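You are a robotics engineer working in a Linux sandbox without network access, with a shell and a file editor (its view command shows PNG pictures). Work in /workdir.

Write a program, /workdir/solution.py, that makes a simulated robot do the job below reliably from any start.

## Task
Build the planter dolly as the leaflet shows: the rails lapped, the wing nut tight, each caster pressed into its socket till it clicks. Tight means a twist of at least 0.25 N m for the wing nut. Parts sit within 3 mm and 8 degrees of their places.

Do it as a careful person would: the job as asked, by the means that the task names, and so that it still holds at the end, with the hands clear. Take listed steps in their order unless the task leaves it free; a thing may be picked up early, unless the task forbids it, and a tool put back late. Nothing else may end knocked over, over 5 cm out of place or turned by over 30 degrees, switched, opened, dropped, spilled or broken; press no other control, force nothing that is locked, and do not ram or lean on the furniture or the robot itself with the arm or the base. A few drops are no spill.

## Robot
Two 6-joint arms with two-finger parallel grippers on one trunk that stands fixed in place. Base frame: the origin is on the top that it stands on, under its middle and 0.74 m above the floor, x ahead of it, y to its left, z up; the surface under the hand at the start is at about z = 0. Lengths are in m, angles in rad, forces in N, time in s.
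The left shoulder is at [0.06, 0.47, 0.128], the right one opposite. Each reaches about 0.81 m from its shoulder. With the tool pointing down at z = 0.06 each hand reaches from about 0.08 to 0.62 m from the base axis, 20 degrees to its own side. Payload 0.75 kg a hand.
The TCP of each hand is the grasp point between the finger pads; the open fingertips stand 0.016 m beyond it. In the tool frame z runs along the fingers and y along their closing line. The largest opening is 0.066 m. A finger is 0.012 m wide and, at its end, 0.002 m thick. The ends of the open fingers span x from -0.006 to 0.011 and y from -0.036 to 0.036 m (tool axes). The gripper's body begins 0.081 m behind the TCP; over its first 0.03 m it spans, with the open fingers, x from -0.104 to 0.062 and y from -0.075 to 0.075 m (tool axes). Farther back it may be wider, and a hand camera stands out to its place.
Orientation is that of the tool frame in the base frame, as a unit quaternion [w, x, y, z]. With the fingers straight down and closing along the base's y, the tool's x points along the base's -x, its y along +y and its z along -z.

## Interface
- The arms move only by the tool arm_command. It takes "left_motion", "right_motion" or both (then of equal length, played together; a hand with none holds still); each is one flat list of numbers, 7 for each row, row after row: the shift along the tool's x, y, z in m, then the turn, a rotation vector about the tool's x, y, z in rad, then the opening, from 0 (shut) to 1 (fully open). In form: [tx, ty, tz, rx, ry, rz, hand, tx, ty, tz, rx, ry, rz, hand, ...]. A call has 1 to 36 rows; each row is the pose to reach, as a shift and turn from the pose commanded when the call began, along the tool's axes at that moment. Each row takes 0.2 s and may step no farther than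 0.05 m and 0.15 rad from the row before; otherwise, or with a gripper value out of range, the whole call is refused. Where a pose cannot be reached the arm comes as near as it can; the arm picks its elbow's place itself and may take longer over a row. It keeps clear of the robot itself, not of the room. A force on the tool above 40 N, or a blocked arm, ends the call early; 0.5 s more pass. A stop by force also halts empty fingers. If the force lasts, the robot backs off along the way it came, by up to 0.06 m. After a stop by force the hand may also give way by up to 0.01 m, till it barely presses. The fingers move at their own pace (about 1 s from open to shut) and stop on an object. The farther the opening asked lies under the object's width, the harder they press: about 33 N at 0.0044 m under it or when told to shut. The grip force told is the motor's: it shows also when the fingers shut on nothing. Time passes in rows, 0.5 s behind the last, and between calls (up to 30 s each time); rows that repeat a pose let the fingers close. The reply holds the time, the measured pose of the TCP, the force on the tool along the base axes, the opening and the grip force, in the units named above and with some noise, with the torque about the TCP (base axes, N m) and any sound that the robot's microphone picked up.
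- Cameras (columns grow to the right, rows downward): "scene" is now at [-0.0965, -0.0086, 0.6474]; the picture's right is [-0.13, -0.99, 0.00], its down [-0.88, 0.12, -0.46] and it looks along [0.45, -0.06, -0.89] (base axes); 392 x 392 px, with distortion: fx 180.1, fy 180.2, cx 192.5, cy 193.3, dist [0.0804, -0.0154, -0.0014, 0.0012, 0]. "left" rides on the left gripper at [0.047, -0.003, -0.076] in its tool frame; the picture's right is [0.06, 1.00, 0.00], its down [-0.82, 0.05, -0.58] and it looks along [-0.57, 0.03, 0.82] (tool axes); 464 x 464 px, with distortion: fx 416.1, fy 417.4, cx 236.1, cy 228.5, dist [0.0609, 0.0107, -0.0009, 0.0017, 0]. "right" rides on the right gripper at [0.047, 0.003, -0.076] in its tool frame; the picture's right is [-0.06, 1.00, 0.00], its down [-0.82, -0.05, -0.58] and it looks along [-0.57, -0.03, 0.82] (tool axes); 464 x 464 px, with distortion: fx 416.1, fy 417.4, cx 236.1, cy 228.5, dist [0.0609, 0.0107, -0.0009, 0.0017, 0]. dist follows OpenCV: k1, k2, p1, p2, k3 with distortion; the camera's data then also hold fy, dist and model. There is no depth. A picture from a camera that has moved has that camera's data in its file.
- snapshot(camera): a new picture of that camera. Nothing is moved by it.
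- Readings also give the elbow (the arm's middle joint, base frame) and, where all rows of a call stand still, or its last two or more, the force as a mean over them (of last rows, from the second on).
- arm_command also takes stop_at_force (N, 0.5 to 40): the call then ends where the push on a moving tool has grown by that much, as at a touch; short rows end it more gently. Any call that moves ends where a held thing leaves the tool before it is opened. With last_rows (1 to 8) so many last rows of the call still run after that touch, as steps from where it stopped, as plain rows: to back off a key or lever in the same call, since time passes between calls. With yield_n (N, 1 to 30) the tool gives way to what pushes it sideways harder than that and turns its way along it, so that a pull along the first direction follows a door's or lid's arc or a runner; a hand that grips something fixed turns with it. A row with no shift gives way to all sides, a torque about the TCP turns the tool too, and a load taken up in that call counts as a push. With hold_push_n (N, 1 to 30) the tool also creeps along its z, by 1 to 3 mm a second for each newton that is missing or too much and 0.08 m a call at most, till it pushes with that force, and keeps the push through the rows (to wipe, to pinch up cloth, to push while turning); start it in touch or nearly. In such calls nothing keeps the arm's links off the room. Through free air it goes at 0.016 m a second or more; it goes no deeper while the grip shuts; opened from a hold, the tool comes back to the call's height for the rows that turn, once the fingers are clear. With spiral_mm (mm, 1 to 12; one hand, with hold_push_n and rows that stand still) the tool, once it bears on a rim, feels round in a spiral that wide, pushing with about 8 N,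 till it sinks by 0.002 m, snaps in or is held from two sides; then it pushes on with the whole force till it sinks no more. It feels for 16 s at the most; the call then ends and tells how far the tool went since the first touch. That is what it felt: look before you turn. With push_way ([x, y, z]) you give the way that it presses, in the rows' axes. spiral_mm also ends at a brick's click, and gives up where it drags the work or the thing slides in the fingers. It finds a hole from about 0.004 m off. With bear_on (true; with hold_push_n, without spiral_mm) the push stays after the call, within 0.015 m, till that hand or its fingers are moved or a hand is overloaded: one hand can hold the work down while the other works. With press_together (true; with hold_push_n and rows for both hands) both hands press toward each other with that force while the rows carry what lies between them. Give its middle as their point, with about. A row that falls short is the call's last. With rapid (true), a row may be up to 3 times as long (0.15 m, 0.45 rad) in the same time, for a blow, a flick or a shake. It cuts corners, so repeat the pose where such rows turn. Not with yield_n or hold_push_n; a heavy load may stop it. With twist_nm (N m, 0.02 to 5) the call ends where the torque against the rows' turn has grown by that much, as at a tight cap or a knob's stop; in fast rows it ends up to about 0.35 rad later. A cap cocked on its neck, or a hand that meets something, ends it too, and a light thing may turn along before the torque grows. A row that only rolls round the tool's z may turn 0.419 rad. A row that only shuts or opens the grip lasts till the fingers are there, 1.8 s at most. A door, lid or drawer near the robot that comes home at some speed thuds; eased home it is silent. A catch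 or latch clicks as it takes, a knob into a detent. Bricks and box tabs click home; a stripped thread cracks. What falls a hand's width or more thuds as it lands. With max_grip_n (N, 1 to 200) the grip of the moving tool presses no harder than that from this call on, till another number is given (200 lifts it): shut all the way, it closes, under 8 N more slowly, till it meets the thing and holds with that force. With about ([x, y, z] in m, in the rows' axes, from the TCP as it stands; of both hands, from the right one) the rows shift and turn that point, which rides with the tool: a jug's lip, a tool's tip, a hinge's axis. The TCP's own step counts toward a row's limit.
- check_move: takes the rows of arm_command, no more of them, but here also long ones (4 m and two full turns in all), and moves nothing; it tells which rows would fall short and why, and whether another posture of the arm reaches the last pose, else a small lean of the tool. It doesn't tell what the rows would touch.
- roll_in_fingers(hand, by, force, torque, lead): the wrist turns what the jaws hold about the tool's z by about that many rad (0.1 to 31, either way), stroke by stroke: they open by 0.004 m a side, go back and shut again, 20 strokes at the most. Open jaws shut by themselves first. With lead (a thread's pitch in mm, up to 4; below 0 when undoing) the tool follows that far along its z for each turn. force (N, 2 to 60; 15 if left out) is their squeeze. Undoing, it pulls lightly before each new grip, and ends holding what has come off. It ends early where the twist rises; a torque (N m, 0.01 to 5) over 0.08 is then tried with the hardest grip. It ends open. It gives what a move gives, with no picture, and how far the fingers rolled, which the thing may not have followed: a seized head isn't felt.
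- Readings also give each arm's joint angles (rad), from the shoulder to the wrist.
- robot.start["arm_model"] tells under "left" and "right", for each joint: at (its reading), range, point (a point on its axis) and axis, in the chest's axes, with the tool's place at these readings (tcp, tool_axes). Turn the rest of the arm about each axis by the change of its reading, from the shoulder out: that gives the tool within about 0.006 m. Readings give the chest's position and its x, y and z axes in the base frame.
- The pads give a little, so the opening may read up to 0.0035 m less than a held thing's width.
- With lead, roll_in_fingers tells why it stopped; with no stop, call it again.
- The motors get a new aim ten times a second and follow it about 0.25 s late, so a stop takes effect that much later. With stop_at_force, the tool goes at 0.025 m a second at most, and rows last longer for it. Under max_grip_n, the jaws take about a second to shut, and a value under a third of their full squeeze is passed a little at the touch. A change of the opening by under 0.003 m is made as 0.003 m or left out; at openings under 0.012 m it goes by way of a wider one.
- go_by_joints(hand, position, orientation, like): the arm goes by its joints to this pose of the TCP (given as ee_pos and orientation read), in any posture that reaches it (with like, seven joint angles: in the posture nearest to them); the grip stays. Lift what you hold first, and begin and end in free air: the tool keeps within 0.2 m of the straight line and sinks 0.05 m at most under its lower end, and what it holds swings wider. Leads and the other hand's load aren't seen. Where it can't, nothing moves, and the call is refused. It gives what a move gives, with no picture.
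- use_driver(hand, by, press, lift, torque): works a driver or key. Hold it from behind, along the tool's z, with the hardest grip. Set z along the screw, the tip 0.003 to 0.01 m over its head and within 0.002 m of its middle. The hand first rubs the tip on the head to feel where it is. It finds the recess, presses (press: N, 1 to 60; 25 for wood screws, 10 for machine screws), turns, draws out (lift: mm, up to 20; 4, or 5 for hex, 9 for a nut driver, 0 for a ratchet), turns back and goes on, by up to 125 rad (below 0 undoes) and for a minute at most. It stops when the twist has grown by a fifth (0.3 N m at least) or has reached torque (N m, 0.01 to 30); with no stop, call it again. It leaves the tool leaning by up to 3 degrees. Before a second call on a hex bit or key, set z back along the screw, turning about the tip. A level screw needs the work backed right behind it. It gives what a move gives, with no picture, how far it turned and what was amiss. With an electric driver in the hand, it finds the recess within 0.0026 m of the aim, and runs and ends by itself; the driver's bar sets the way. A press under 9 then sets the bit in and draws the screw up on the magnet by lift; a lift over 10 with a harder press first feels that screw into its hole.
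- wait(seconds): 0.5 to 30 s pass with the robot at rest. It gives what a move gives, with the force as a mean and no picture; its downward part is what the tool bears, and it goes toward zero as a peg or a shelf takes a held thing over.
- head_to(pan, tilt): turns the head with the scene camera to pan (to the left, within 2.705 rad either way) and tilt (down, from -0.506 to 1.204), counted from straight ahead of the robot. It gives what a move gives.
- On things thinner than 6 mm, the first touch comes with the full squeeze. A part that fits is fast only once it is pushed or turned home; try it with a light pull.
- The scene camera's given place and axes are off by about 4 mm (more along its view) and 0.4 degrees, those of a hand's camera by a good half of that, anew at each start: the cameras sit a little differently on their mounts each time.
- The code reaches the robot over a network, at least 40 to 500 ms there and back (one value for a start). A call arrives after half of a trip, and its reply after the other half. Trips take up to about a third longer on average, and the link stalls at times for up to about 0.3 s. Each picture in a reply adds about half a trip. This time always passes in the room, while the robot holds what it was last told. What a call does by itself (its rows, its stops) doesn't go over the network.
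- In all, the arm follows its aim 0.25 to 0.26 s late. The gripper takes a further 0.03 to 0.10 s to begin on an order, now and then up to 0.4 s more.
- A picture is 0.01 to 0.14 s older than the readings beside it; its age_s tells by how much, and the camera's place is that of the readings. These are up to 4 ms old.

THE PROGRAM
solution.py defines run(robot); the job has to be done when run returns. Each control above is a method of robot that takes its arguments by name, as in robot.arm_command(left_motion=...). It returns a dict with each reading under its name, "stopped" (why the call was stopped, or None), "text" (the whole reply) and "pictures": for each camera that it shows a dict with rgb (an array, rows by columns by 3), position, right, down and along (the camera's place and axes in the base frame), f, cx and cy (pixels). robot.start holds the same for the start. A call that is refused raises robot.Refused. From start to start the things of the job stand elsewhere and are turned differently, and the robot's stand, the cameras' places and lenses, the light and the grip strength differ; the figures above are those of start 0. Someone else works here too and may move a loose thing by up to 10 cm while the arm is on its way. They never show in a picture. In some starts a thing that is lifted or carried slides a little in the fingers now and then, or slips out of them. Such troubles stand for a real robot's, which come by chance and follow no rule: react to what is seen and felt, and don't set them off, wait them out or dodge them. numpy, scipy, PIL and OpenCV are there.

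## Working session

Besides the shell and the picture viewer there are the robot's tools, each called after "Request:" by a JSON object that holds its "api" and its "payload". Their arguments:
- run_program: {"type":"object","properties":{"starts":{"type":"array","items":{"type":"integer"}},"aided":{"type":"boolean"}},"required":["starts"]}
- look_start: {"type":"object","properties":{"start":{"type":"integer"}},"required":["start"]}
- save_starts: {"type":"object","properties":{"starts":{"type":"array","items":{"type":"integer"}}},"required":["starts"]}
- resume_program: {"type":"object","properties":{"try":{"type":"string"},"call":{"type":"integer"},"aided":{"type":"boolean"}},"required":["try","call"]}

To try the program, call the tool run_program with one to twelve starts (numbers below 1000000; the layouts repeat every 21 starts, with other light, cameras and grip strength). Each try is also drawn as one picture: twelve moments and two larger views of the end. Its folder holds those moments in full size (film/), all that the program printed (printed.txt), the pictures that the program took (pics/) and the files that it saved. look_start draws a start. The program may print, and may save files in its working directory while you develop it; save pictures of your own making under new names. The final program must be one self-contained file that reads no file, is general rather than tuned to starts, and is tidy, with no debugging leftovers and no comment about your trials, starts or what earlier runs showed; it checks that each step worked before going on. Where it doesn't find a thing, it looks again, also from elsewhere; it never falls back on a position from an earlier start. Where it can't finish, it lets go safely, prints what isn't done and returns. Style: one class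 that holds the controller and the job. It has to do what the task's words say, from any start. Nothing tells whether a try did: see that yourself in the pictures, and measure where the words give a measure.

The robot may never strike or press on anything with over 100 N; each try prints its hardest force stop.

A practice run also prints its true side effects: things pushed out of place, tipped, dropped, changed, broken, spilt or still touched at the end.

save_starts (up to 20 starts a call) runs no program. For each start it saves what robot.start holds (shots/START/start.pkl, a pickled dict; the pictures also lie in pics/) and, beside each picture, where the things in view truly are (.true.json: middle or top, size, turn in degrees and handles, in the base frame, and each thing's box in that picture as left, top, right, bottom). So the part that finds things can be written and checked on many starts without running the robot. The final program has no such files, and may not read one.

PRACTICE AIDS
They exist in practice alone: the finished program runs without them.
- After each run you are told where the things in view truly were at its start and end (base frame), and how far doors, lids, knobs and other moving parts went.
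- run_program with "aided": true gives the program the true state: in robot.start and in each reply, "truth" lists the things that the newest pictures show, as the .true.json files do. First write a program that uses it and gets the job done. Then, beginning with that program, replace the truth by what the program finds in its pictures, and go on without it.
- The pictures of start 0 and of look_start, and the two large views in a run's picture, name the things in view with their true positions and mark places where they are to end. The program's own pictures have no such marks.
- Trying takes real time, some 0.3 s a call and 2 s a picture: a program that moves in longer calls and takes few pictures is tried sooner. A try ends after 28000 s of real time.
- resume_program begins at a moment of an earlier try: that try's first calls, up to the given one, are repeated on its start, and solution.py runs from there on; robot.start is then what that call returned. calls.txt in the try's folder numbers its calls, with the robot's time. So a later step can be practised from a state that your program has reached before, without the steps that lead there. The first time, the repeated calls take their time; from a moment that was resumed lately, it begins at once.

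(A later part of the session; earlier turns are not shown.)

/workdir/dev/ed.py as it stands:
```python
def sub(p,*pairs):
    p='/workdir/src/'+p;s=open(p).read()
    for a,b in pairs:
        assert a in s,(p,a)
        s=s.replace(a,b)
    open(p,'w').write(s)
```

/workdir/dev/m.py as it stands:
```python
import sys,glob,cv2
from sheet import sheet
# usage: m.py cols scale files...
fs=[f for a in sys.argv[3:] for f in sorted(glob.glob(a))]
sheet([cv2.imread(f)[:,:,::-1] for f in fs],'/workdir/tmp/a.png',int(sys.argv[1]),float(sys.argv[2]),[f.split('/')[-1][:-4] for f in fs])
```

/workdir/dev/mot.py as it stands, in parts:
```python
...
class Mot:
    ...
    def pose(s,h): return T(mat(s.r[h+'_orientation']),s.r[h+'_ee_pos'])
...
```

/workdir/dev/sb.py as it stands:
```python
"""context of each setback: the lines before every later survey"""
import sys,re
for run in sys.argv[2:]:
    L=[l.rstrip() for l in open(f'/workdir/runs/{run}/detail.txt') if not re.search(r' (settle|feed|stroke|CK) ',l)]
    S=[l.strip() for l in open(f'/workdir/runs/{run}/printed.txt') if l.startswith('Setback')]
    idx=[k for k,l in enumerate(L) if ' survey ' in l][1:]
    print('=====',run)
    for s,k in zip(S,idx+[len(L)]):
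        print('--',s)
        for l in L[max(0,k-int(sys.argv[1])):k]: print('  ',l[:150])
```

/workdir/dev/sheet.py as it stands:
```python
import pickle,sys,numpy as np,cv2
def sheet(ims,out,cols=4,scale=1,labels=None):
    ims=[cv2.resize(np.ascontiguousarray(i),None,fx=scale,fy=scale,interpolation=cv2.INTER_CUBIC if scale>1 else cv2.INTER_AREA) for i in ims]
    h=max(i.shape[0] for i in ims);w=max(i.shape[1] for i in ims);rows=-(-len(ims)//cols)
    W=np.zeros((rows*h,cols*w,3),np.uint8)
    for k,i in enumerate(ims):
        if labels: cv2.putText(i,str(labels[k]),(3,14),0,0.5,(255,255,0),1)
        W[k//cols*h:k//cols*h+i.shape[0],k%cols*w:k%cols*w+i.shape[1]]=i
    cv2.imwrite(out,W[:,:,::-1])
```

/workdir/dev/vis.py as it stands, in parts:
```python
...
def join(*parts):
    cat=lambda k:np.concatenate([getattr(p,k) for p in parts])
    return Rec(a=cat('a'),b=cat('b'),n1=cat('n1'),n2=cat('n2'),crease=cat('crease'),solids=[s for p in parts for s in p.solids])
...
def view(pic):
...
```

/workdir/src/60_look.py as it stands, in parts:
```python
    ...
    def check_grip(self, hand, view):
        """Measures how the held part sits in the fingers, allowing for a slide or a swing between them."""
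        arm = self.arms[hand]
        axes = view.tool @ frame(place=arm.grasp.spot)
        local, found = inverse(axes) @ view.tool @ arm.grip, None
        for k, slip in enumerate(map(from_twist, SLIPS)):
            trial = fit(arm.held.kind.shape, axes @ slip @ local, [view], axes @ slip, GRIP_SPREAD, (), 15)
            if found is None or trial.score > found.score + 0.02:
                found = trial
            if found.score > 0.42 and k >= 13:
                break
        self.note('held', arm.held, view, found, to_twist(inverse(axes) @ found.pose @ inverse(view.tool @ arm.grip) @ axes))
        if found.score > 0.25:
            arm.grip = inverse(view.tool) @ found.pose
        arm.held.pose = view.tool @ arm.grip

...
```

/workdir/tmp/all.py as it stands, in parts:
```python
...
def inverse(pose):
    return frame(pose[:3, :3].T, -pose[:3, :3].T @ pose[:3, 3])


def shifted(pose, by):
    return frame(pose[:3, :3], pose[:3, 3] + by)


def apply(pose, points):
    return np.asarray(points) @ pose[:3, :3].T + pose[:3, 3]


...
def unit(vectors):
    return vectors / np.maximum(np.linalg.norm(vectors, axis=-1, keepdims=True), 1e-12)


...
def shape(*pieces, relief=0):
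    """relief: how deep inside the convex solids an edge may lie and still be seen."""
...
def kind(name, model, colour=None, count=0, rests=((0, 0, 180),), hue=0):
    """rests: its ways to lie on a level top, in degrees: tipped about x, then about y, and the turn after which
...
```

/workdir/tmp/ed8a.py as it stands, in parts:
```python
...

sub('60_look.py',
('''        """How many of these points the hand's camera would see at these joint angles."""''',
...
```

View /workdir/tmp/a.png

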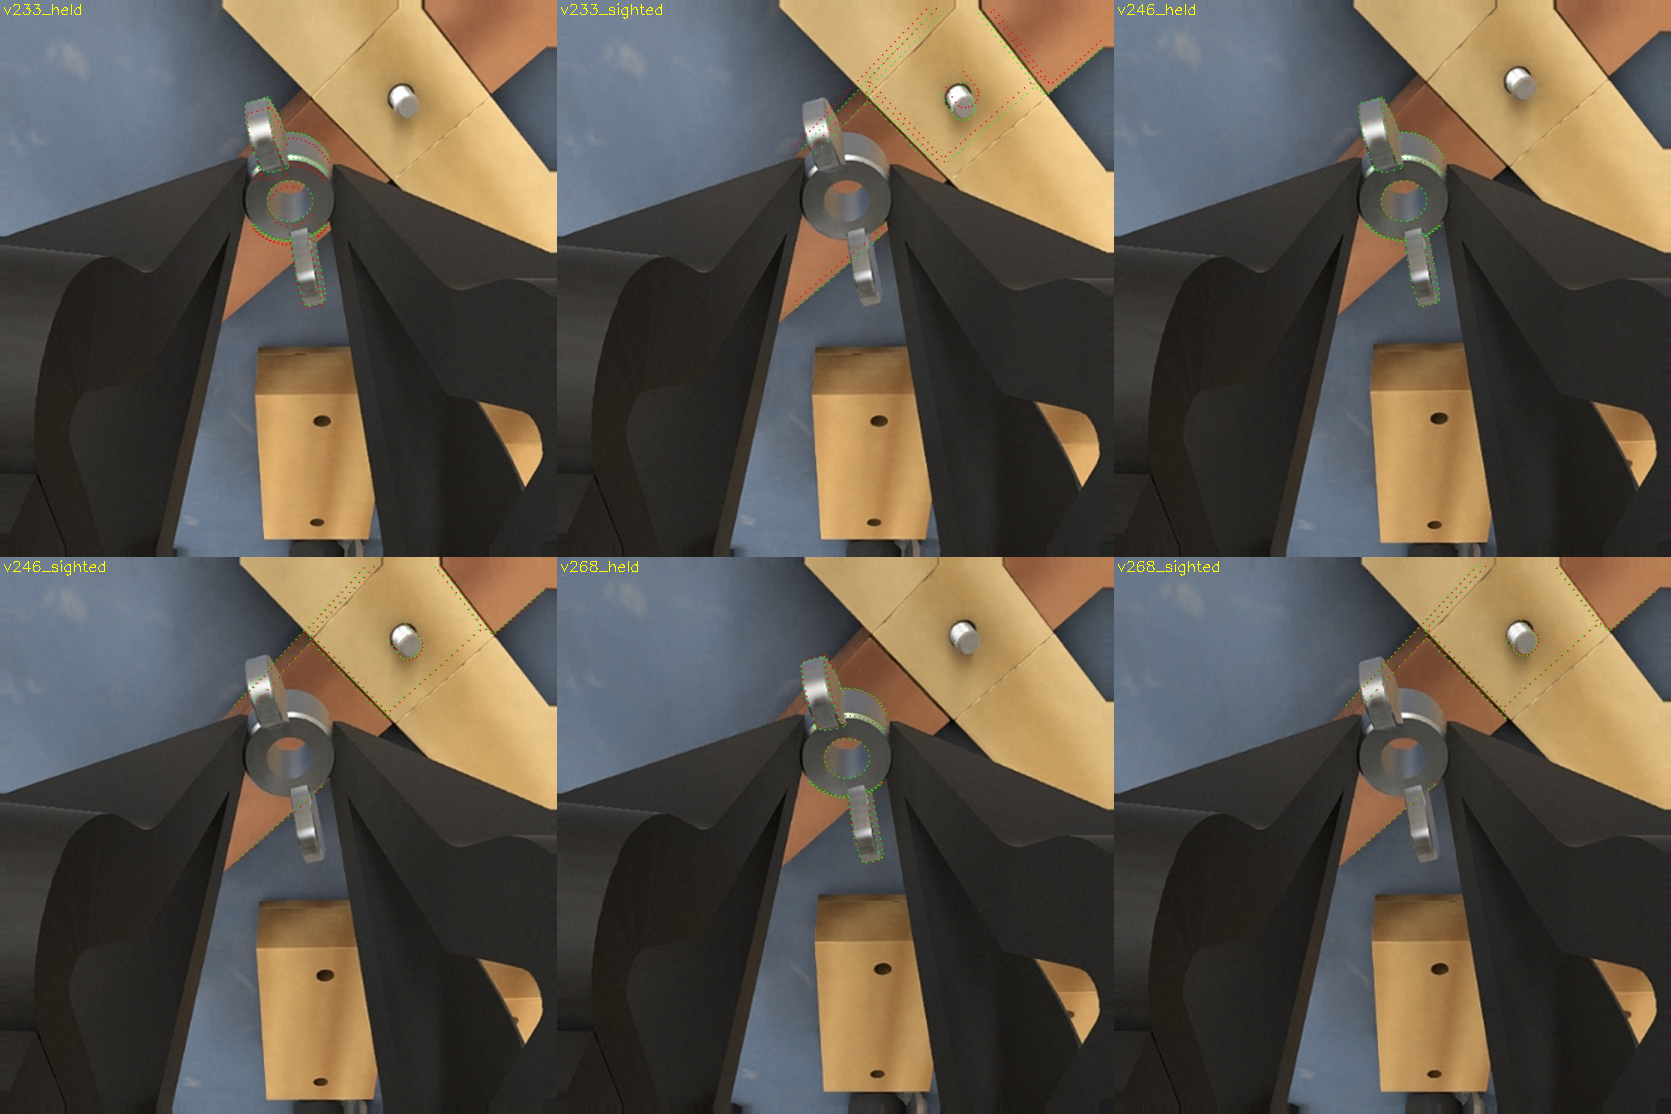

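```bash
cd /workdir; for r in runs/038_start* runs/037_start{1,2,3,7}; do echo $r; grep -A1 -e ' shut ' $r/detail.txt | awk '/shut/{h=$3} /held/{print substr(h,1,1),$3,$0}' | sed 's/#[0-9]* held.*seen [0-9]* \[//; s/ mm.*//' | tr '\n' ';' | tr -s ' '; echo; done
```

```text
runs/038_start3
r caster [ 0.1 -0.1 -1.5];r bolt [-0.8 -0.1 -0.4];l cross [-1.2 0.3 0. ];l wing [-3.4 0.3 2.7];l wing [-0.6 0.3 -1.5];
runs/038_start4
r socket [ 0.4 -0.1 -0.5];r caster [ 1.2 0. -0.9];r wing [0.4 0.1 0.2];r bolt [ 0.8 -0.1 -0.7];l cross [ 0.5 -0.2 0.4];l cross [ 0.7 -0.2 0.4];r wing [ 1.3 -0.1 0.2];r wing [ 0.2 -0. -0.5];
runs/038_start7
r socket [-0.1 -0.2 0.5];r bolt [-0.4 -0.2 0.7];r cross [-0.8 -0.2 0.7];r wing [ 2.9 -0. 1.7];r wing [-0.2 -0.1 -0.4];
runs/038_start9
r caster [-0. -0.1 -0.4];r caster [-0.1 -0.1 -1.2];r bolt [ 0.6 -0.1 -0.4];l cross [ 1.1 -0.2 0.3];l wing [ 0.4 -0.2 -0.9];l wing [ 0.5 -0.3 -0.8];l wing [ 2. -0.2 -1.7];
runs/037_start1
r bolt [-0.6 -0. 0.5];l cross [-0.1 -0.2 0.3];r wing [-0.9 -0. -0.5];r wing [ 1.1 0. -2.3];r socket [-0. -0.1 0.4];l socket [-1.1 -0.1 -1.3];r socket [-0.9 -0.1 0.6];r socket [-0.4 -0. -0.2];l socket [-0.4 -0.1 0.1];r socket [-0. -0.1 -0.3];r caster [-0.6 -0. 0.9];r caster [-1.1 -0.2 2.2];r caster [-1. -0.1 0.2];r caster [-1. -0.1 1.2];
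runs/037_start2
r bolt [-0.8 0.1 -0.2];l cross [-1.4 -0.3 0.7];l wing [-0.9 -0.2 -2.2];l wing [ 1. -0.3 3. ];l wing [ 3.1 -0.3 -2.8];l socket [ 1.1 -0.4 -0.7];l socket [-0.1 -0.3 -0.6];l socket [ 0.4 -0.3 -0.6];l socket [ 1.3 -0.3 0.1];l caster [ 1.5 -0.3 0.3];l caster [-0.5 -0.3 1.9];r caster [0.4 0.1 0.7];r caster [-1.3 0.1 2. ];r caster [-0. 0.1 -0. ];r caster [0.2 0.1 1.9];r caster [-0.7 0.1 1.7];
runs/037_start3
r caster [-0.3 -0.1 -1. ];r bolt [-0. -0. -1.];l cross [ 0. 0.2 -0.1];l cross [-1. 0.2 -0.7];l wing [-1.9 0.2 0.3];l wing [ 0.1 0.3 -3.6];l wing [-0.1 0.1 1. ];l wing [ 1. 0.3 -3.7];l socket [-1. 0.2 -0.9];r socket [ 2.2 -0.1 -1.3];l socket [-0.3 0.3 -1.8];l socket [-2. 0.2 -1.4];l socket [-2.7 0.2 0.9];l socket [-2.3 0.2 0.5];l socket [-0.9 0.2 -1.5];r caster [-1.2 -0. 1.8];r caster [ 0.5 -0.1 -2.7];r caster [-1.5 -0. 1.3];r caster [-0.4 0. 0.5];r caster [-1.4 -0.1 1.5];r caster [-3.9 -0.1 3.4];
runs/037_start7
r caster [ 0.4 -0.2 0.3];r wing [ 1.9 -0.1 -0.7];r bolt [-0.4 -0.2 0.7];l cross [ 0.3 -0.2 0.4];l cross [ 0.1 -0.3 0.9];l cross [ 0.6 -0.2 0.4];r wing [ 0.9 -0.1 -2.2];r socket [ 0.1 -0.2 -0. ];r socket [-0.6 -0.2 1. ];l socket [ 0.3 -0.3 0.6];l socket [ 0.8 -0.2 0.5];r caster [-0. -0.2 -0.3];r caster [-0.4 -0.1 2.1];r caster [ 0.4 -0.2 0.5];r caster [-0.7 -0.1 1.9];r caster [-1.1 -0.2 1. ];
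```

```bash
cd /workdir; cat > dev/g4.py <<'EOF'
import re,sys,glob,numpy as np
D={}
for f in sorted(sum((glob.glob(f'runs/{p}/detail.txt') for p in sys.argv[1:]),[])):
    acc=None
    for l in open(f):
        if ' shut ' in l: acc=np.zeros(3);h=l.split()[2][0]
        m=re.search(r' held (.*) score.*\[\[(.*?)\] mm',l)
        if m and acc is not None: acc=acc+np.array(m[2].split(),float)
        m=re.search(r' insert (.*?) -?\d -?\d (\S+) (\S+)',l)
        if m: D.setdefault(m[1],[]).append((f[5:15]+h,*acc,float(m[2]),float(m[3])))
for k,L in D.items():
    if k=='cross rail': continue
    print(k);print('; '.join('%s x%.1f z%.1f d%.1f s%.1f'%(a[0][2:3]+a[0][-2:],a[1],a[3],a[4],a[5]) for a in L))
EOF
python3 dev/g4.py '037_*' '038_*'
```

```text
wing nut
71r x1.1 z-2.3 d4.0 s-0.3; 72l x3.1 z-2.8 d-2.6 s-0.1; 72l x3.2 z-2.9 d-3.1 s-0.1; 72l x3.2 z-2.9 d-2.1 s0.1; 72l x3.1 z-2.6 d4.7 s0.4; 73l x0.1 z-3.6 d-2.6 s0.1; 73l x0.1 z-3.7 d3.0 s0.3; 73l x0.1 z-3.9 d2.8 s0.3; 73l x0.0 z-4.0 d2.8 s0.3; 73l x0.0 z-4.4 d-3.1 s-0.1; 73l x-0.4 z-3.7 d2.9 s0.2; 73l x-0.4 z-3.9 d2.5 s0.0; 73l x-0.3 z-4.4 d2.6 s0.5; 73l x-0.1 z1.0 d-2.3 s0.5; 73l x-0.3 z1.1 d-3.7 s0.3; 73l x-0.4 z1.1 d-3.5 s0.4; 73l x-0.4 z1.0 d2.5 s0.3; 73l x0.0 z1.1 d-3.0 s0.0; 73l x-0.2 z1.0 d-3.5 s-0.0; 73l x-0.1 z0.8 d2.5 s0.4; 73l x1.5 z-0.6 d-4.5 s0.3; 73l x1.0 z-3.7 d3.1 s0.1; 74r x1.6 z-2.1 d4.9 s0.2; 76r x2.0 z-3.0 d4.1 s0.3; 77r x0.9 z-2.2 d5.0 s-0.1; 83l x-0.6 z-1.5 d5.2 s0.1; 84r x0.2 z-0.5 d6.1 s-0.4; 87r x-0.2 z-0.4 d6.6 s0.1; 89l x2.0 z-1.7 d-1.6 s0.0; 89l x2.0 z-1.7 d-1.8 s-0.1; 89l x2.0 z-1.6 d-0.2 s0.0; 89l x2.0 z-1.6 d4.7 s0.1
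socket
71r x0.0 z0.4 d18.6 s0.2; 71l x-1.1 z-1.3 d17.8 s0.4; 71r x-0.4 z-0.2 d18.7 s0.1; 71r x0.0 z-0.3 d17.5 s-0.3; 72l x1.1 z-0.7 d-0.6 s0.2; 72l x1.1 z-0.7 d-0.6 s0.2; 72l x1.1 z-0.8 d-0.4 s0.3; 72l x1.1 z-0.7 d18.2 s0.2; 72l x-0.1 z-0.6 d17.7 s-0.0; 72l x0.4 z-0.6 d18.0 s0.2; 72l x1.3 z0.1 d-0.9 s0.0; 72l x1.3 z0.0 d16.9 s0.0; 73l x-1.0 z-0.9 d-0.2 s1.1; 73l x-1.0 z-0.8 d-0.6 s0.5; 73l x-1.1 z-0.8 d-0.6 s0.7; 73l x-1.1 z-0.8 d17.5 s0.4; 73l x-0.3 z-1.8 d16.3 s0.9; 73l x-2.0 z-1.4 d-1.0 s0.6; 73l x-2.0 z-1.4 d16.9 s0.5; 73l x-0.9 z-1.5 d16.1 s1.1; 74r x0.5 z0.0 d0.1 s0.2; 74r x0.5 z-0.1 d16.3 s0.1; 74r x0.1 z0.8 d0.3 s-0.1; 74r x0.1 z0.8 d17.4 s-0.2; 74l x-0.8 z0.4 d18.1 s-0.2; 74r x0.3 z-0.5 d18.9 s0.3; 77r x0.1 z0.0 d-0.4 s-0.2; 77r x0.1 z0.1 d-0.2 s0.2; 77r x0.1 z0.1 d18.3 s0.1; 77r x-0.6 z1.0 d19.0 s0.1; 77l x0.3 z0.6 d0.8 s-0.5; 77l x0.3 z0.8 d18.8 s-0.5; 77l x0.8 z0.5 d19.2 s0.3
caster
71r x-0.6 z0.9 d23.7 s0.2; 71r x-1.1 z2.2 d23.0 s0.1; 71r x-1.0 z0.2 d23.6 s0.2; 71r x-1.0 z1.2 d24.1 s0.1; 72l x-0.5 z1.9 d23.2 s0.1; 72r x-1.3 z2.0 d23.3 s0.1; 72r x0.2 z1.9 d23.2 s0.2; 72r x-0.7 z1.7 d23.7 s0.1; 73r x-1.2 z1.8 d23.4 s0.1; 73r x-1.5 z1.3 d23.7 s0.1; 73r x-1.4 z1.5 d22.5 s0.1; 73r x-3.9 z3.4 d0.8 s0.1; 73r x-6.1 z5.7 d21.0 s0.1; 77r x-0.4 z2.1 d24.5 s0.2; 77r x-0.7 z1.9 d23.9 s0.1; 77r x-1.1 z1.0 d23.6 s0.2
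```

```bash
cd /workdir/dev; python3 - <<'EOF'
from ed import sub
sub('60_look.py',
('''        """Measures how the held part sits in the fingers, allowing for a slide or a swing between them."""''',
'''        """Measures how the held part sits in the fingers, allowing for a slide or a swing between them.

        One picture tells distances poorly, so a small shift along the line of sight is mostly disregarded.
        """'''),
('''            arm.grip = inverse(view.tool) @ found.pose
''','''            before, now = (apply(pose, arm.held.kind.shape.middle) for pose in (axes @ local, found.pose))
            sight = unit(now - view.pose[:3, 3])
            doubtful = np.clip(0.75 * sight @ (now - before), -1.8 * MM, 1.8 * MM)
            arm.grip = inverse(view.tool) @ shifted(found.pose, -doubtful * sight)
'''))
EOF
```

```text
(no output)
```

Request:
{"api": "run_program", "payload": {"starts": [4,6,9,11,12,15], "aided": true}}

```text
start 4: the program ran to its end; ended at 1155 s after 619 calls; force stops 0; side effects: none; picture: runs/039_start4/film.png
truly, at the start (base frame, m): bolt rail middle [0.49, -0.135, 0.02], turned 97.0 degrees; cross rail middle [0.161, 0.137, 0.013], turned -67.0 degrees; caster socket middle [0.384, 0.141, 0.016], turned 161.0 degrees; caster socket middle [0.395, -0.045, 0.016], turned -77.0 degrees; caster socket middle [0.175, -0.067, 0.016], turned 106.0 degrees; caster socket middle [0.538, 0.075, 0.016], turned 67.0 degrees; wing nut middle [0.266, -0.181, 0.009], turned 92.0 degrees; stem caster middle [0.097, -0.267, 0.013], turned 112.0 degrees; stem caster middle [0.394, -0.199, 0.013], turned -18.0 degrees; stem caster middle [0.326, -0.308, 0.013], turned 98.0 degrees; stem caster middle [0.303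, -0.084, 0.013], turned -131.0 degrees; socket block middle [0.28, 0.125, 0.013], turned -90.0 degrees; caster block middle [0.215, -0.415, 0.018], turned -90.0 degrees; caster block middle [0.32, -0.455, 0.018], turned -90.0 degrees; leaflet middle [0.687, -0.193, 0.133], turned -87.0 degrees
truly, at the end (base frame, m): bolt rail middle [0.221, -0.078, 0.02], turned -157.0 degrees; cross rail middle [0.221, -0.078, 0.013], turned -66.0 degrees; wing nut middle [0.221, -0.078, 0.038], turned 62.0 degrees; stem caster middle [0.335, -0.019, 0.054], turned 98.0 degrees; stem caster middle [0.279, -0.184, 0.054], turned 54.0 degrees; stem caster middle [0.102, -0.117, 0.054], turned 114.0 degrees; stem caster middle [0.163, 0.027, 0.054], turned -125.0 degrees; caster block middle [0.32, -0.455, 0.018], turned -90.0 degrees; caster block middle [0.215, -0.415, 0.018], turned -90.0 degrees
The dolly is built.
#619 END t=1155 cpu=83

start 6: the program ran to its end; ended at 1312 s after 712 calls; force stops 0; side effects: none; picture: runs/039_start6/film.png
truly, at the start (base frame, m): bolt rail middle [0.443, -0.065, 0.02], turned 100.0 degrees; cross rail middle [0.191, 0.022, 0.013], turned 92.0 degrees; caster socket middle [0.412, 0.19, 0.016], turned -151.0 degrees; caster socket middle [0.284, -0.162, 0.016], turned -179.0 degrees; caster socket middle [0.266, -0.231, 0.016], turned 16.0 degrees; caster socket middle [0.333, 0.031, 0.016], turned 73.0 degrees; wing nut middle [0.14, -0.308, 0.009], turned 120.0 degrees; stem caster middle [0.307, -0.289, 0.013], turned 87.0 degrees; stem caster middle [0.436, -0.429, 0.013], turned 26.0 degrees; stem caster middle [0.074, -0.12, 0.013], turned 67.0 degrees; stem caster middle [0.347, -0.597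, 0.013], turned 144.0 degrees; caster block middle [0.32, -0.455, 0.018], turned -90.0 degrees; caster block middle [0.215, -0.415, 0.018], turned -90.0 degrees; leaflet middle [0.663, -0.282, 0.133], turned -88.0 degrees; socket block middle [0.28, 0.125, 0.013], turned -90.0 degrees
truly, at the end (base frame, m): bolt rail middle [0.271, -0.13, 0.02], turned 40.0 degrees; cross rail middle [0.271, -0.13, 0.013], turned 131.0 degrees; caster socket middle [0.175, -0.21, 0.023], turned -52.0 degrees; caster socket middle [0.188, -0.036, 0.023], turned 55.0 degrees; wing nut middle [0.271, -0.13, 0.038], turned 54.0 degrees; stem caster middle [0.359, -0.215, 0.054], turned 56.0 degrees; stem caster middle [0.367, -0.039, 0.054], turned 85.0 degrees; stem caster middle [0.178, -0.2, 0.054], turned 71.0 degrees; stem caster middle [0.184, -0.026, 0.054], turned 117.0 degrees; caster block middle [0.32, -0.455, 0.018], turned -90.0 degrees; caster block middle [0.215, -0.415, 0.018], turned -90.0 degrees
The dolly is built.
#712 END t=1312 cpu=123

start 9: the program ran to its end; ended at 1282 s after 725 calls; force stops 0; side effects: none; picture: runs/039_start9/film.png
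truly, at the start (base frame, m): bolt rail middle [0.368, -0.007, 0.02], turned -89.0 degrees; cross rail middle [0.2, 0.295, 0.013], turned -90.0 degrees; caster socket middle [0.423, 0.402, 0.016], turned -160.0 degrees; caster socket middle [0.445, 0.174, 0.016], turned -70.0 degrees; caster socket middle [0.334, 0.253, 0.016], turned -153.0 degrees; caster socket middle [0.097, 0.274, 0.016], turned -75.0 degrees; wing nut middle [0.456, 0.109, 0.009], turned 94.0 degrees; stem caster middle [0.175, 0.072, 0.013], turned 129.0 degrees; stem caster middle [0.48, -0.101, 0.013], turned 86.0 degrees; stem caster middle [0.212, -0.064, 0.013], turned -112.0 degrees; stem caster middle [0.238, -0.366, 0.013], turned -99.0 degrees; caster block middle [0.32, -0.255, 0.018], turned -90.0 degrees; caster block middle [0.215, -0.215, 0.018], turned -90.0 degrees; socket block middle [0.28, 0.325, 0.013], turned -90.0 degrees; leaflet middle [0.688, 0.128, 0.133], turned -92.0 degrees
truly, at the end (base frame, m): bolt rail middle [0.239, 0.002, 0.02], turned -45.0 degrees; cross rail middle [0.239, 0.001, 0.013], turned -135.0 degrees; caster socket middle [0.327, 0.089, 0.023], turned -142.0 degrees; caster socket middle [0.15, -0.087, 0.023], turned 24.0 degrees; wing nut middle [0.239, 0.002, 0.038], turned 89.0 degrees; stem caster middle [0.143, 0.083, 0.054], turned -136.0 degrees; stem caster middle [0.329, -0.077, 0.054], turned 74.0 degrees; stem caster middle [0.144, -0.096, 0.054], turned -120.0 degrees; stem caster middle [0.322, 0.098, 0.054], turned 122.0 degrees; socket block middle [0.28, 0.325, 0.013], turned -90.0 degrees; caster block middle [0.32, -0.255, 0.018], turned -90.0 degrees
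Setback: the wing nut slipped out of the fingers
The dolly is built.
#725 END t=1282 cpu=106

start 11: the program ran to its end; ended at 1488 s after 831 calls; force stops 0; side effects: none; picture: runs/039_start11/film.png
truly, at the start (base frame, m): bolt rail middle [0.335, 0.186, 0.02], turned -168.0 degrees; cross rail middle [0.267, 0.616, 0.013], turned -17.0 degrees; caster socket middle [0.497, 0.311, 0.016], turned -54.0 degrees; caster socket middle [0.456, 0.461, 0.016], turned 144.0 degrees; caster socket middle [0.363, 0.373, 0.016], turned -120.0 degrees; caster socket middle [0.289, 0.097, 0.016], turned -151.0 degrees; wing nut middle [0.113, 0.208, 0.009], turned 85.0 degrees; stem caster middle [0.114, 0.028, 0.013], turned -12.0 degrees; stem caster middle [0.508, -0.203, 0.013], turned 146.0 degrees; stem caster middle [0.429, 0.037, 0.013], turned 10.0 degrees; stem caster middle [0.103, -0.23, 0.013], turned 59.0 degrees; caster block middle [0.32, -0.155, 0.018], turned -90.0 degrees; caster block middle [0.215, -0.115, 0.018], turned -90.0 degrees; socket block middle [0.28, 0.425, 0.013], turned -90.0 degrees; leaflet middle [0.682, 0.118, 0.133], turned -89.0 degrees
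truly, at the end (base frame, m): bolt rail middle [0.295, 0.212, 0.02], turned -137.0 degrees; cross rail middle [0.295, 0.212, 0.013], turned -45.0 degrees; caster socket middle [0.386, 0.298, 0.023], turned -123.0 degrees; caster socket middle [0.383, 0.123, 0.023], turned -141.0 degrees; wing nut middle [0.295, 0.212, 0.038], turned 90.0 degrees; stem caster middle [0.392, 0.117, 0.054], turned -32.0 degrees; stem caster middle [0.199, 0.308, 0.054], turned 136.0 degrees; stem caster middle [0.197, 0.134, 0.054], turned 133.0 degrees; stem caster middle [0.396, 0.295, 0.054], turned -17.0 degrees; socket block middle [0.28, 0.425, 0.013], turned -90.0 degrees
Setback: the socket does not go in
The dolly is built.
#831 END t=1488 cpu=107

start 12: the program ran to its end; ended at 2089 s after 1041 calls; force stops 0; side effects: none; picture: runs/039_start12/film.png
truly, at the start (base frame, m): bolt rail middle [0.419, 0.108, 0.02], turned 33.0 degrees; cross rail middle [0.083, 0.224, 0.013], turned -109.0 degrees; caster socket middle [0.377, 0.276, 0.016], turned -17.0 degrees; caster socket middle [0.354, 0.422, 0.016], turned -70.0 degrees; caster socket middle [0.397, 0.373, 0.016], turned 10.0 degrees; caster socket middle [0.455, 0.539, 0.016], turned -80.0 degrees; wing nut middle [0.244, 0.005, 0.009], turned -51.0 degrees; stem caster middle [0.098, -0.083, 0.013], turned 180.0 degrees; stem caster middle [0.112, 0.015, 0.013], turned -72.0 degrees; stem caster middle [0.287, -0.292, 0.013], turned 17.0 degrees; stem caster middle [0.425, -0.113, 0.013], turned 135.0 degrees; caster block middle [0.32, -0.155, 0.018], turned -90.0 degrees; caster block middle [0.215, -0.115, 0.018], turned -90.0 degrees; socket block middle [0.28, 0.425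, 0.013], turned -90.0 degrees; leaflet middle [0.699, 0.125, 0.133], turned -90.0 degrees
truly, at the end (base frame, m): bolt rail middle [0.293, 0.115, 0.02], turned 63.0 degrees; cross rail middle [0.293, 0.115, 0.013], turned 154.0 degrees; caster socket middle [0.236, 0.003, 0.023], turned 157.0 degrees; wing nut middle [0.293, 0.115, 0.038], turned -80.0 degrees; stem caster middle [0.395, 0.06, 0.054], turned -176.0 degrees; stem caster middle [0.359, 0.222, 0.054], turned -25.0 degrees; stem caster middle [0.172, 0.176, 0.054], turned 139.0 degrees; stem caster middle [0.235, 0.014, 0.054], turned 95.0 degrees; socket block middle [0.28, 0.425, 0.013], turned -90.0 degrees
Setback: the socket does not go in
Setback: the socket does not go in
The dolly is built.
#1041 END t=2089 cpu=139

start 15: the program ran to its end; ended at 1383 s after 670 calls; force stops 0; side effects: none; picture: runs/039_start15/film.png
truly, at the start (base frame, m): bolt rail middle [0.307, -0.145, 0.02], turned -1.0 degrees; cross rail middle [0.198, 0.079, 0.013], turned -90.0 degrees; caster socket middle [0.396, 0.203, 0.016], turned 113.0 degrees; caster socket middle [0.424, 0.024, 0.016], turned 34.0 degrees; caster socket middle [0.094, 0.037, 0.016], turned 46.0 degrees; caster socket middle [0.301, 0.098, 0.016], turned -40.0 degrees; wing nut middle [0.339, -0.064, 0.009], turned -163.0 degrees; stem caster middle [0.058, -0.188, 0.013], turned 108.0 degrees; stem caster middle [0.431, -0.318, 0.013], turned 134.0 degrees; stem caster middle [0.065, -0.313, 0.013], turned 163.0 degrees; stem caster middle [0.355, -0.474, 0.013], turned 115.0 degrees; caster block middle [0.215, -0.265, 0.018], turned -90.0 degrees; caster block middle [0.32, -0.305, 0.018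], turned -90.0 degrees; socket block middle [0.28, 0.275, 0.013], turned -90.0 degrees; leaflet middle [0.64, -0.096, 0.133], turned -96.0 degrees
truly, at the end (base frame, m): bolt rail middle [0.323, -0.015, 0.02], turned -136.0 degrees; cross rail middle [0.323, -0.016, 0.013], turned -45.0 degrees; caster socket middle [0.412, 0.072, 0.023], turned 44.0 degrees; wing nut middle [0.323, -0.015, 0.038], turned 93.0 degrees; stem caster middle [0.233, -0.092, 0.054], turned 89.0 degrees; stem caster middle [0.416, -0.095, 0.054], turned 60.0 degrees; stem caster middle [0.227, 0.066, 0.054], turned -134.0 degrees; stem caster middle [0.406, 0.081, 0.054], turned 121.0 degrees; caster block middle [0.32, -0.305, 0.018], turned -90.0 degrees; socket block middle [0.28, 0.275, 0.013], turned -90.0 degrees; caster block middle [0.215, -0.265, 0.018], turned -90.0 degrees
The dolly is built.
#670 END t=1383 cpu=84
```

```bash
cd /workdir; cp -r src tmp/src_w8a; for s in 4 6 9 11 12 15; do echo -n "$s: "; grep -e ' insert ' -e ' shut ' -e ' press ' runs/039_start$s/detail.txt | awk '/shut/{h=substr($3,1,1)} /insert/{printf "%s%s%s:%.0f ", $1,substr($3,1,3),h,$(NF-1)} /press/{printf "p%s ",$3}'; echo; done; python3 dev/sb.py 12 039_start9 | cut -c1-160
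```

```text
4: #142crol:20 p7 #203winr:7 #331socr:19 #364socr:18 #394socl:18 #432socl:19 #463casr:22 p10 p13 #510casr:22 p10 p13 p16 #557casr:23 p10 p13 #598casr:22 p10 p13 
6: #149cror:12 #167cror:24 p7 #221winr:7 #334socr:0 #354socr:18 #381socl:-0 #400socl:18 #433socr:18 #477socr:15 p7 #536casr:21 p10 #585casr:22 p10 p13 #633casr:21 p10 p13 #693casr:22 p10 p13 
9: #117crol:19 p7 #251winl:2 #268winl:7 #392socl:18 #421socl:18 #456socl:18 #503socr:19 #532casr:22 p10 p13 p16 #596casr:22 p10 p13 #636casr:22 p10 #706casr:22 p10 
11: #90crol:15 #109crol:21 p7 #165winl:1 #179winl:7 #303socl:-1 #318socl:-0 #329socl:-0 #339socl:-0 #351socl:1 #364socl:-0 #380socl:0 #393socl:-0 #473socl:-1 #496socl:18 #522socl:18 #551socl:17 #578socl:19 #604casr:-2 #627casr:23 p10 #682casl:23 p10 p13 #747casl:22 p10 p13 #812casl:23 p10 p13 p16 
12: #89crol:18 p7 #154winl:7 #281socl:18 #309socl:19 #333socl:-1 #347socl:-0 #358socl:-0 #373socl:0 #384socl:-0 #396socl:0 #411socl:0 #425socl:0 #508socl:-1 #524socl:-0 #541socl:0 #558socl:0 #572socl:0 #586socl:1 #601socl:0 #617socl:0 #701socl:0 #716socl:1 #736socl:19 #766socl:1 #783socl:19 #819casl:-0 #841casl:22 p10 p13 p16 p19 #907casr:21 p10 p13 #967casr:23 p10 #1020casr:23 p10 p13 
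15: #110crol:20 p7 #170winl:7 #314socl:-0 #334socl:19 #366socl:18 #395socr:18 #437socr:19 #469casr:22 p10 p13 p16 #526casr:22 p10 p13 #587casr:22 p10 p13 p16 #646casr:22 p10 
===== 039_start9
-- Setback: the wing nut slipped out of the fingers
   #101 shut left [[0.  0.1 1.4] mm [0.7 0.7 0. ] deg] 44.600
   #103 held cross rail score 0.79/0.66 seen 179 [[ 1.8 -0.3  0.5] mm [ 0.2 -0.   0. ] deg]
   #103 sighted bolt rail score 0.69/0.61 seen 143 0.931 [[0.1 0.2 0.2] mm [0.  0.  0.1] deg]
   #117 insert cross rail 0 0 18.654 0.167
   #122 sighted lapped rails score 0.66/0.62 seen 319 0.990 [[-0.6 -4.1  0.6] mm [ 1.  -0.8 -0.1] deg]
   #133 press 7 [-1.27 -1.79  1.46] [-0.2 -2.1 12.3] False False
   #137 sighted wing nut score 0.50/0.40 seen 137 0.958 [[0.9 0.7 0.2] mm [ 0.  -0.   0.1] deg]
   #145 shut left [[-0.  -1.   0.5] mm [-0.1  0.3 -0. ] deg] 39.700
   #147 held wing nut score 0.46/0.42 seen 167 [[ 0.1 -0.1 -0.6] mm [-0.4 -0.6  1.4] deg]
   #151 down left [[ 0.2  0.3 -0.5] mm [0.1 0.2 0.1] deg]
   #155 sighted wing nut score 0.56/0.53 seen 136 0.859 [[-1.1  0.1 -0. ] mm [-0.  -0.  -0.1] deg]
   #162 shut left [[ 0.7 -1.6 -0.5] mm [ 0.1  0.4 -0.2] deg] 39.700
```

```bash
cd /workdir; sed -n '/^#316 /,/^#425 /p' runs/039_start12/detail.txt | grep -v settle | cut -c1-140 | head -70; python3 dev/m.py 3 0.6 $(ls runs/039_start12/v*_*.jpg | awk -F/v '{n=$2+0} n>=310 && n<=345' | head -6)
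```

```text
#318 shut left [[-0.6 -0.4 -0.3] mm [0.1 0.2 0. ] deg] 22.600
#320 held socket score 0.55/0.51 seen 158 [[-1.9  0.4  0.4] mm [ 0.2 -0.   0.1] deg]
#320 sighted bolt rail score 0.81/0.77 seen 126 0.982 [[1.6 0.9 0.2] mm [ 0. -0.  0.] deg]
#328 feed [ 0.23 -0.08  2.64] [-2.2  6.1 -0.9] 2.917
#329 feed [ 0.33 -0.38  2.54] [-0.7  1.7  1.7] 5.818
#330 feed [ 0.2  -0.06  0.54] [-2.2  5.4  4.2] 6.812
#331 feed [ 0.26 -0.15  0.52] [-3.5 10.1  5.2] 9.798
#332 feed [ 0.36 -0.25  0.52] [-3.2  8.4  8.6] 12.798
#333 insert socket 0 0 -0.523 0.178
#335 held socket score 0.54/0.51 seen 158 [[-0.4  0.   0.8] mm [-0.   0.1  0.2] deg]
#335 sighted bolt rail score 0.80/0.76 seen 127 0.982 [[-0.  -0.2  0.3] mm [-0.  0. -0.] deg]
#340 feed [-0.23  1.27  0.27] [-2.6  7.2  1.8] 0
#341 feed [-0.23  1.17  0.27] [-1.6  6.3  2.5] 0.701
#342 feed [-0.11  0.2   0.28] [-5.  11.1  2.4] 1.413
#343 feed [ 0.21 -0.88  0.09] [-3.9 10.8  4.9] 4.225
#344 feed [ 0.21 -1.18  0.09] [ 0.4 -3.1  6. ] 4.927
#345 feed [ 0.26 -1.32  0.11] [0.1 0.2 3.5] 5.646
#346 feed [ 0.26 -1.32  0.11] [ 2.7 -7.5  9.3] 6.346
#347 insert socket 0 0 -0.111 0.296
#349 held socket score 0.54/0.51 seen 158 [[-0.3  0.   0.7] mm [ 0.1 -0.   0.2] deg]
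#349 sighted bolt rail score 0.78/0.75 seen 125 0.981 [[-0.2  0.2  0.2] mm [ 0. -0.  0.] deg]
#354 feed [-0.89  0.24  0.26] [-3.5  7.5 -0.1] 0
#355 feed [-0.79  0.14  0.26] [-2.   5.6  1.7] 0.700
#356 feed [-0.62 -0.18  0.15] [-5.  10.1  1.9] 1.291
#357 feed [-0.6  -0.12  0.13] [-1.9  2.7 10.4] 4.272
#358 insert socket 0 0 -0.132 0.197
#360 held socket score 0.55/0.51 seen 158 [[-0.2  0.   0.4] mm [-0.1  0.1  0.2] deg]
#360 sighted bolt rail score 0.81/0.76 seen 123 0.982 [[-0.1 -0.1  0.3] mm [ 0. -0.  0.] deg]
#368 feed [-0.79  0.16  0.98] [-3.2  9.  -0.8] 1.592
#369 feed [0.39 0.34 0.76] [-4.1  8.8  0.1] 2.075
#370 feed [ 0.78 -0.87 -0.14] [-4.1 10.9  0.4] 4.178
#371 feed [ 0.42 -0.71 -0.15] [ 2.4 -5.5  2.1] 4.866
#372 feed [ 0.41 -0.67 -0.15] [ 4.  -9.7  7.9] 5.562
#373 insert socket 1 0 0.152 0.338
#375 held socket score 0.54/0.50 seen 157 [[-0.2 -0.   0.3] mm [-0.2  0.   0.3] deg]
#375 sighted bolt rail score 0.80/0.76 seen 125 0.986 [[ 0.3 -0.1  0.2] mm [ 0. -0. -0.] deg]
#380 feed [-0.14  0.1   0.2 ] [-4.  10.9  0.4] 0
#381 feed [ 0.24 -0.81  0.19] [-3.9  8.8  0.9] 2.994
#382 feed [-0.15 -0.86  0.17] [ 0.2 -1.8  1.4] 3.679
#383 feed [-0.13 -0.83  0.08] [  3.9 -12.6   7.7] 4.287
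#384 insert socket -1 0 -0.082 0.238
#386 held socket score 0.55/0.52 seen 158 [[-0.1  0.   0.2] mm [ 0.2 -0.  -0.2] deg]
#386 sighted bolt rail score 0.80/0.76 seen 121 0.986 [[-0.2  0.2  0.2] mm [ 0. -0.  0.] deg]
#391 feed [-0.71  1.26  0.11] [-4.7  8.6  1.2] 0
#392 feed [-0.39  0.39 -0.18] [-4.6 10.2 -0.4] 0.411
#393 feed [-0.06 -0.59 -0.17] [-4.  10.3  4.6] 3.423
#394 feed [ 0.36 -1.12  0.04] [-4.4 11.8  6.7] 6.627
#395 feed [ 0.35 -1.22 -0.06] [ 2.3 -9.7 10.4] 7.228
#396 insert socket 0 1 0.064 0.192
#398 held socket score 0.55/0.52 seen 157 [[-0.1  0.   0.2] mm [-0.1  0.1  0.3] deg]
#398 sighted bolt rail score 0.81/0.76 seen 123 0.981 [[ 0.  -0.1  0.3] mm [ 0. -0.  0.] deg]
#406 feed [ 0.23 -1.55  4.49] [-1.6  4.3  1.5] 3.228
#407 feed [0.13 0.06 1.45] [ 0.3 -3.6  2.9] 0
#408 feed [ 0.07 -0.11 -0.27] [-2.9  5.5  3.2] 1.282
#409 feed [ 0.19 -0.28 -0.26] [-3.   9.2  3.6] 4.292
#410 feed [ 0.29 -0.48 -0.26] [-3.4  7.6  7.3] 7.292
#411 insert socket 0 -1 0.260 0.318
#413 held socket score 0.52/0.48 seen 157 [[-0.1  0.   0.2] mm [ 0.  -0.1  0.3] deg]
#413 sighted bolt rail score 0.73/0.70 seen 134 0.980 [[-0.1 -0.2  0. ] mm [-0. -0. -0.] deg]
#421 feed [ 0.12 -0.56 -0.04] [-4.2  9.5  1.3] 0
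#422 feed [ 0.25 -0.84 -0.03] [-1.9  4.3  5.8] 3.010
#423 feed [ 0.29 -0.74 -0.13] [ 3.9 -8.2  5.9] 3.609
#424 feed [ 0.31 -0.72 -0.12] [-1.5  3.2  8.5] 6.618
#425 insert socket 0 0 0.117 0.046
```

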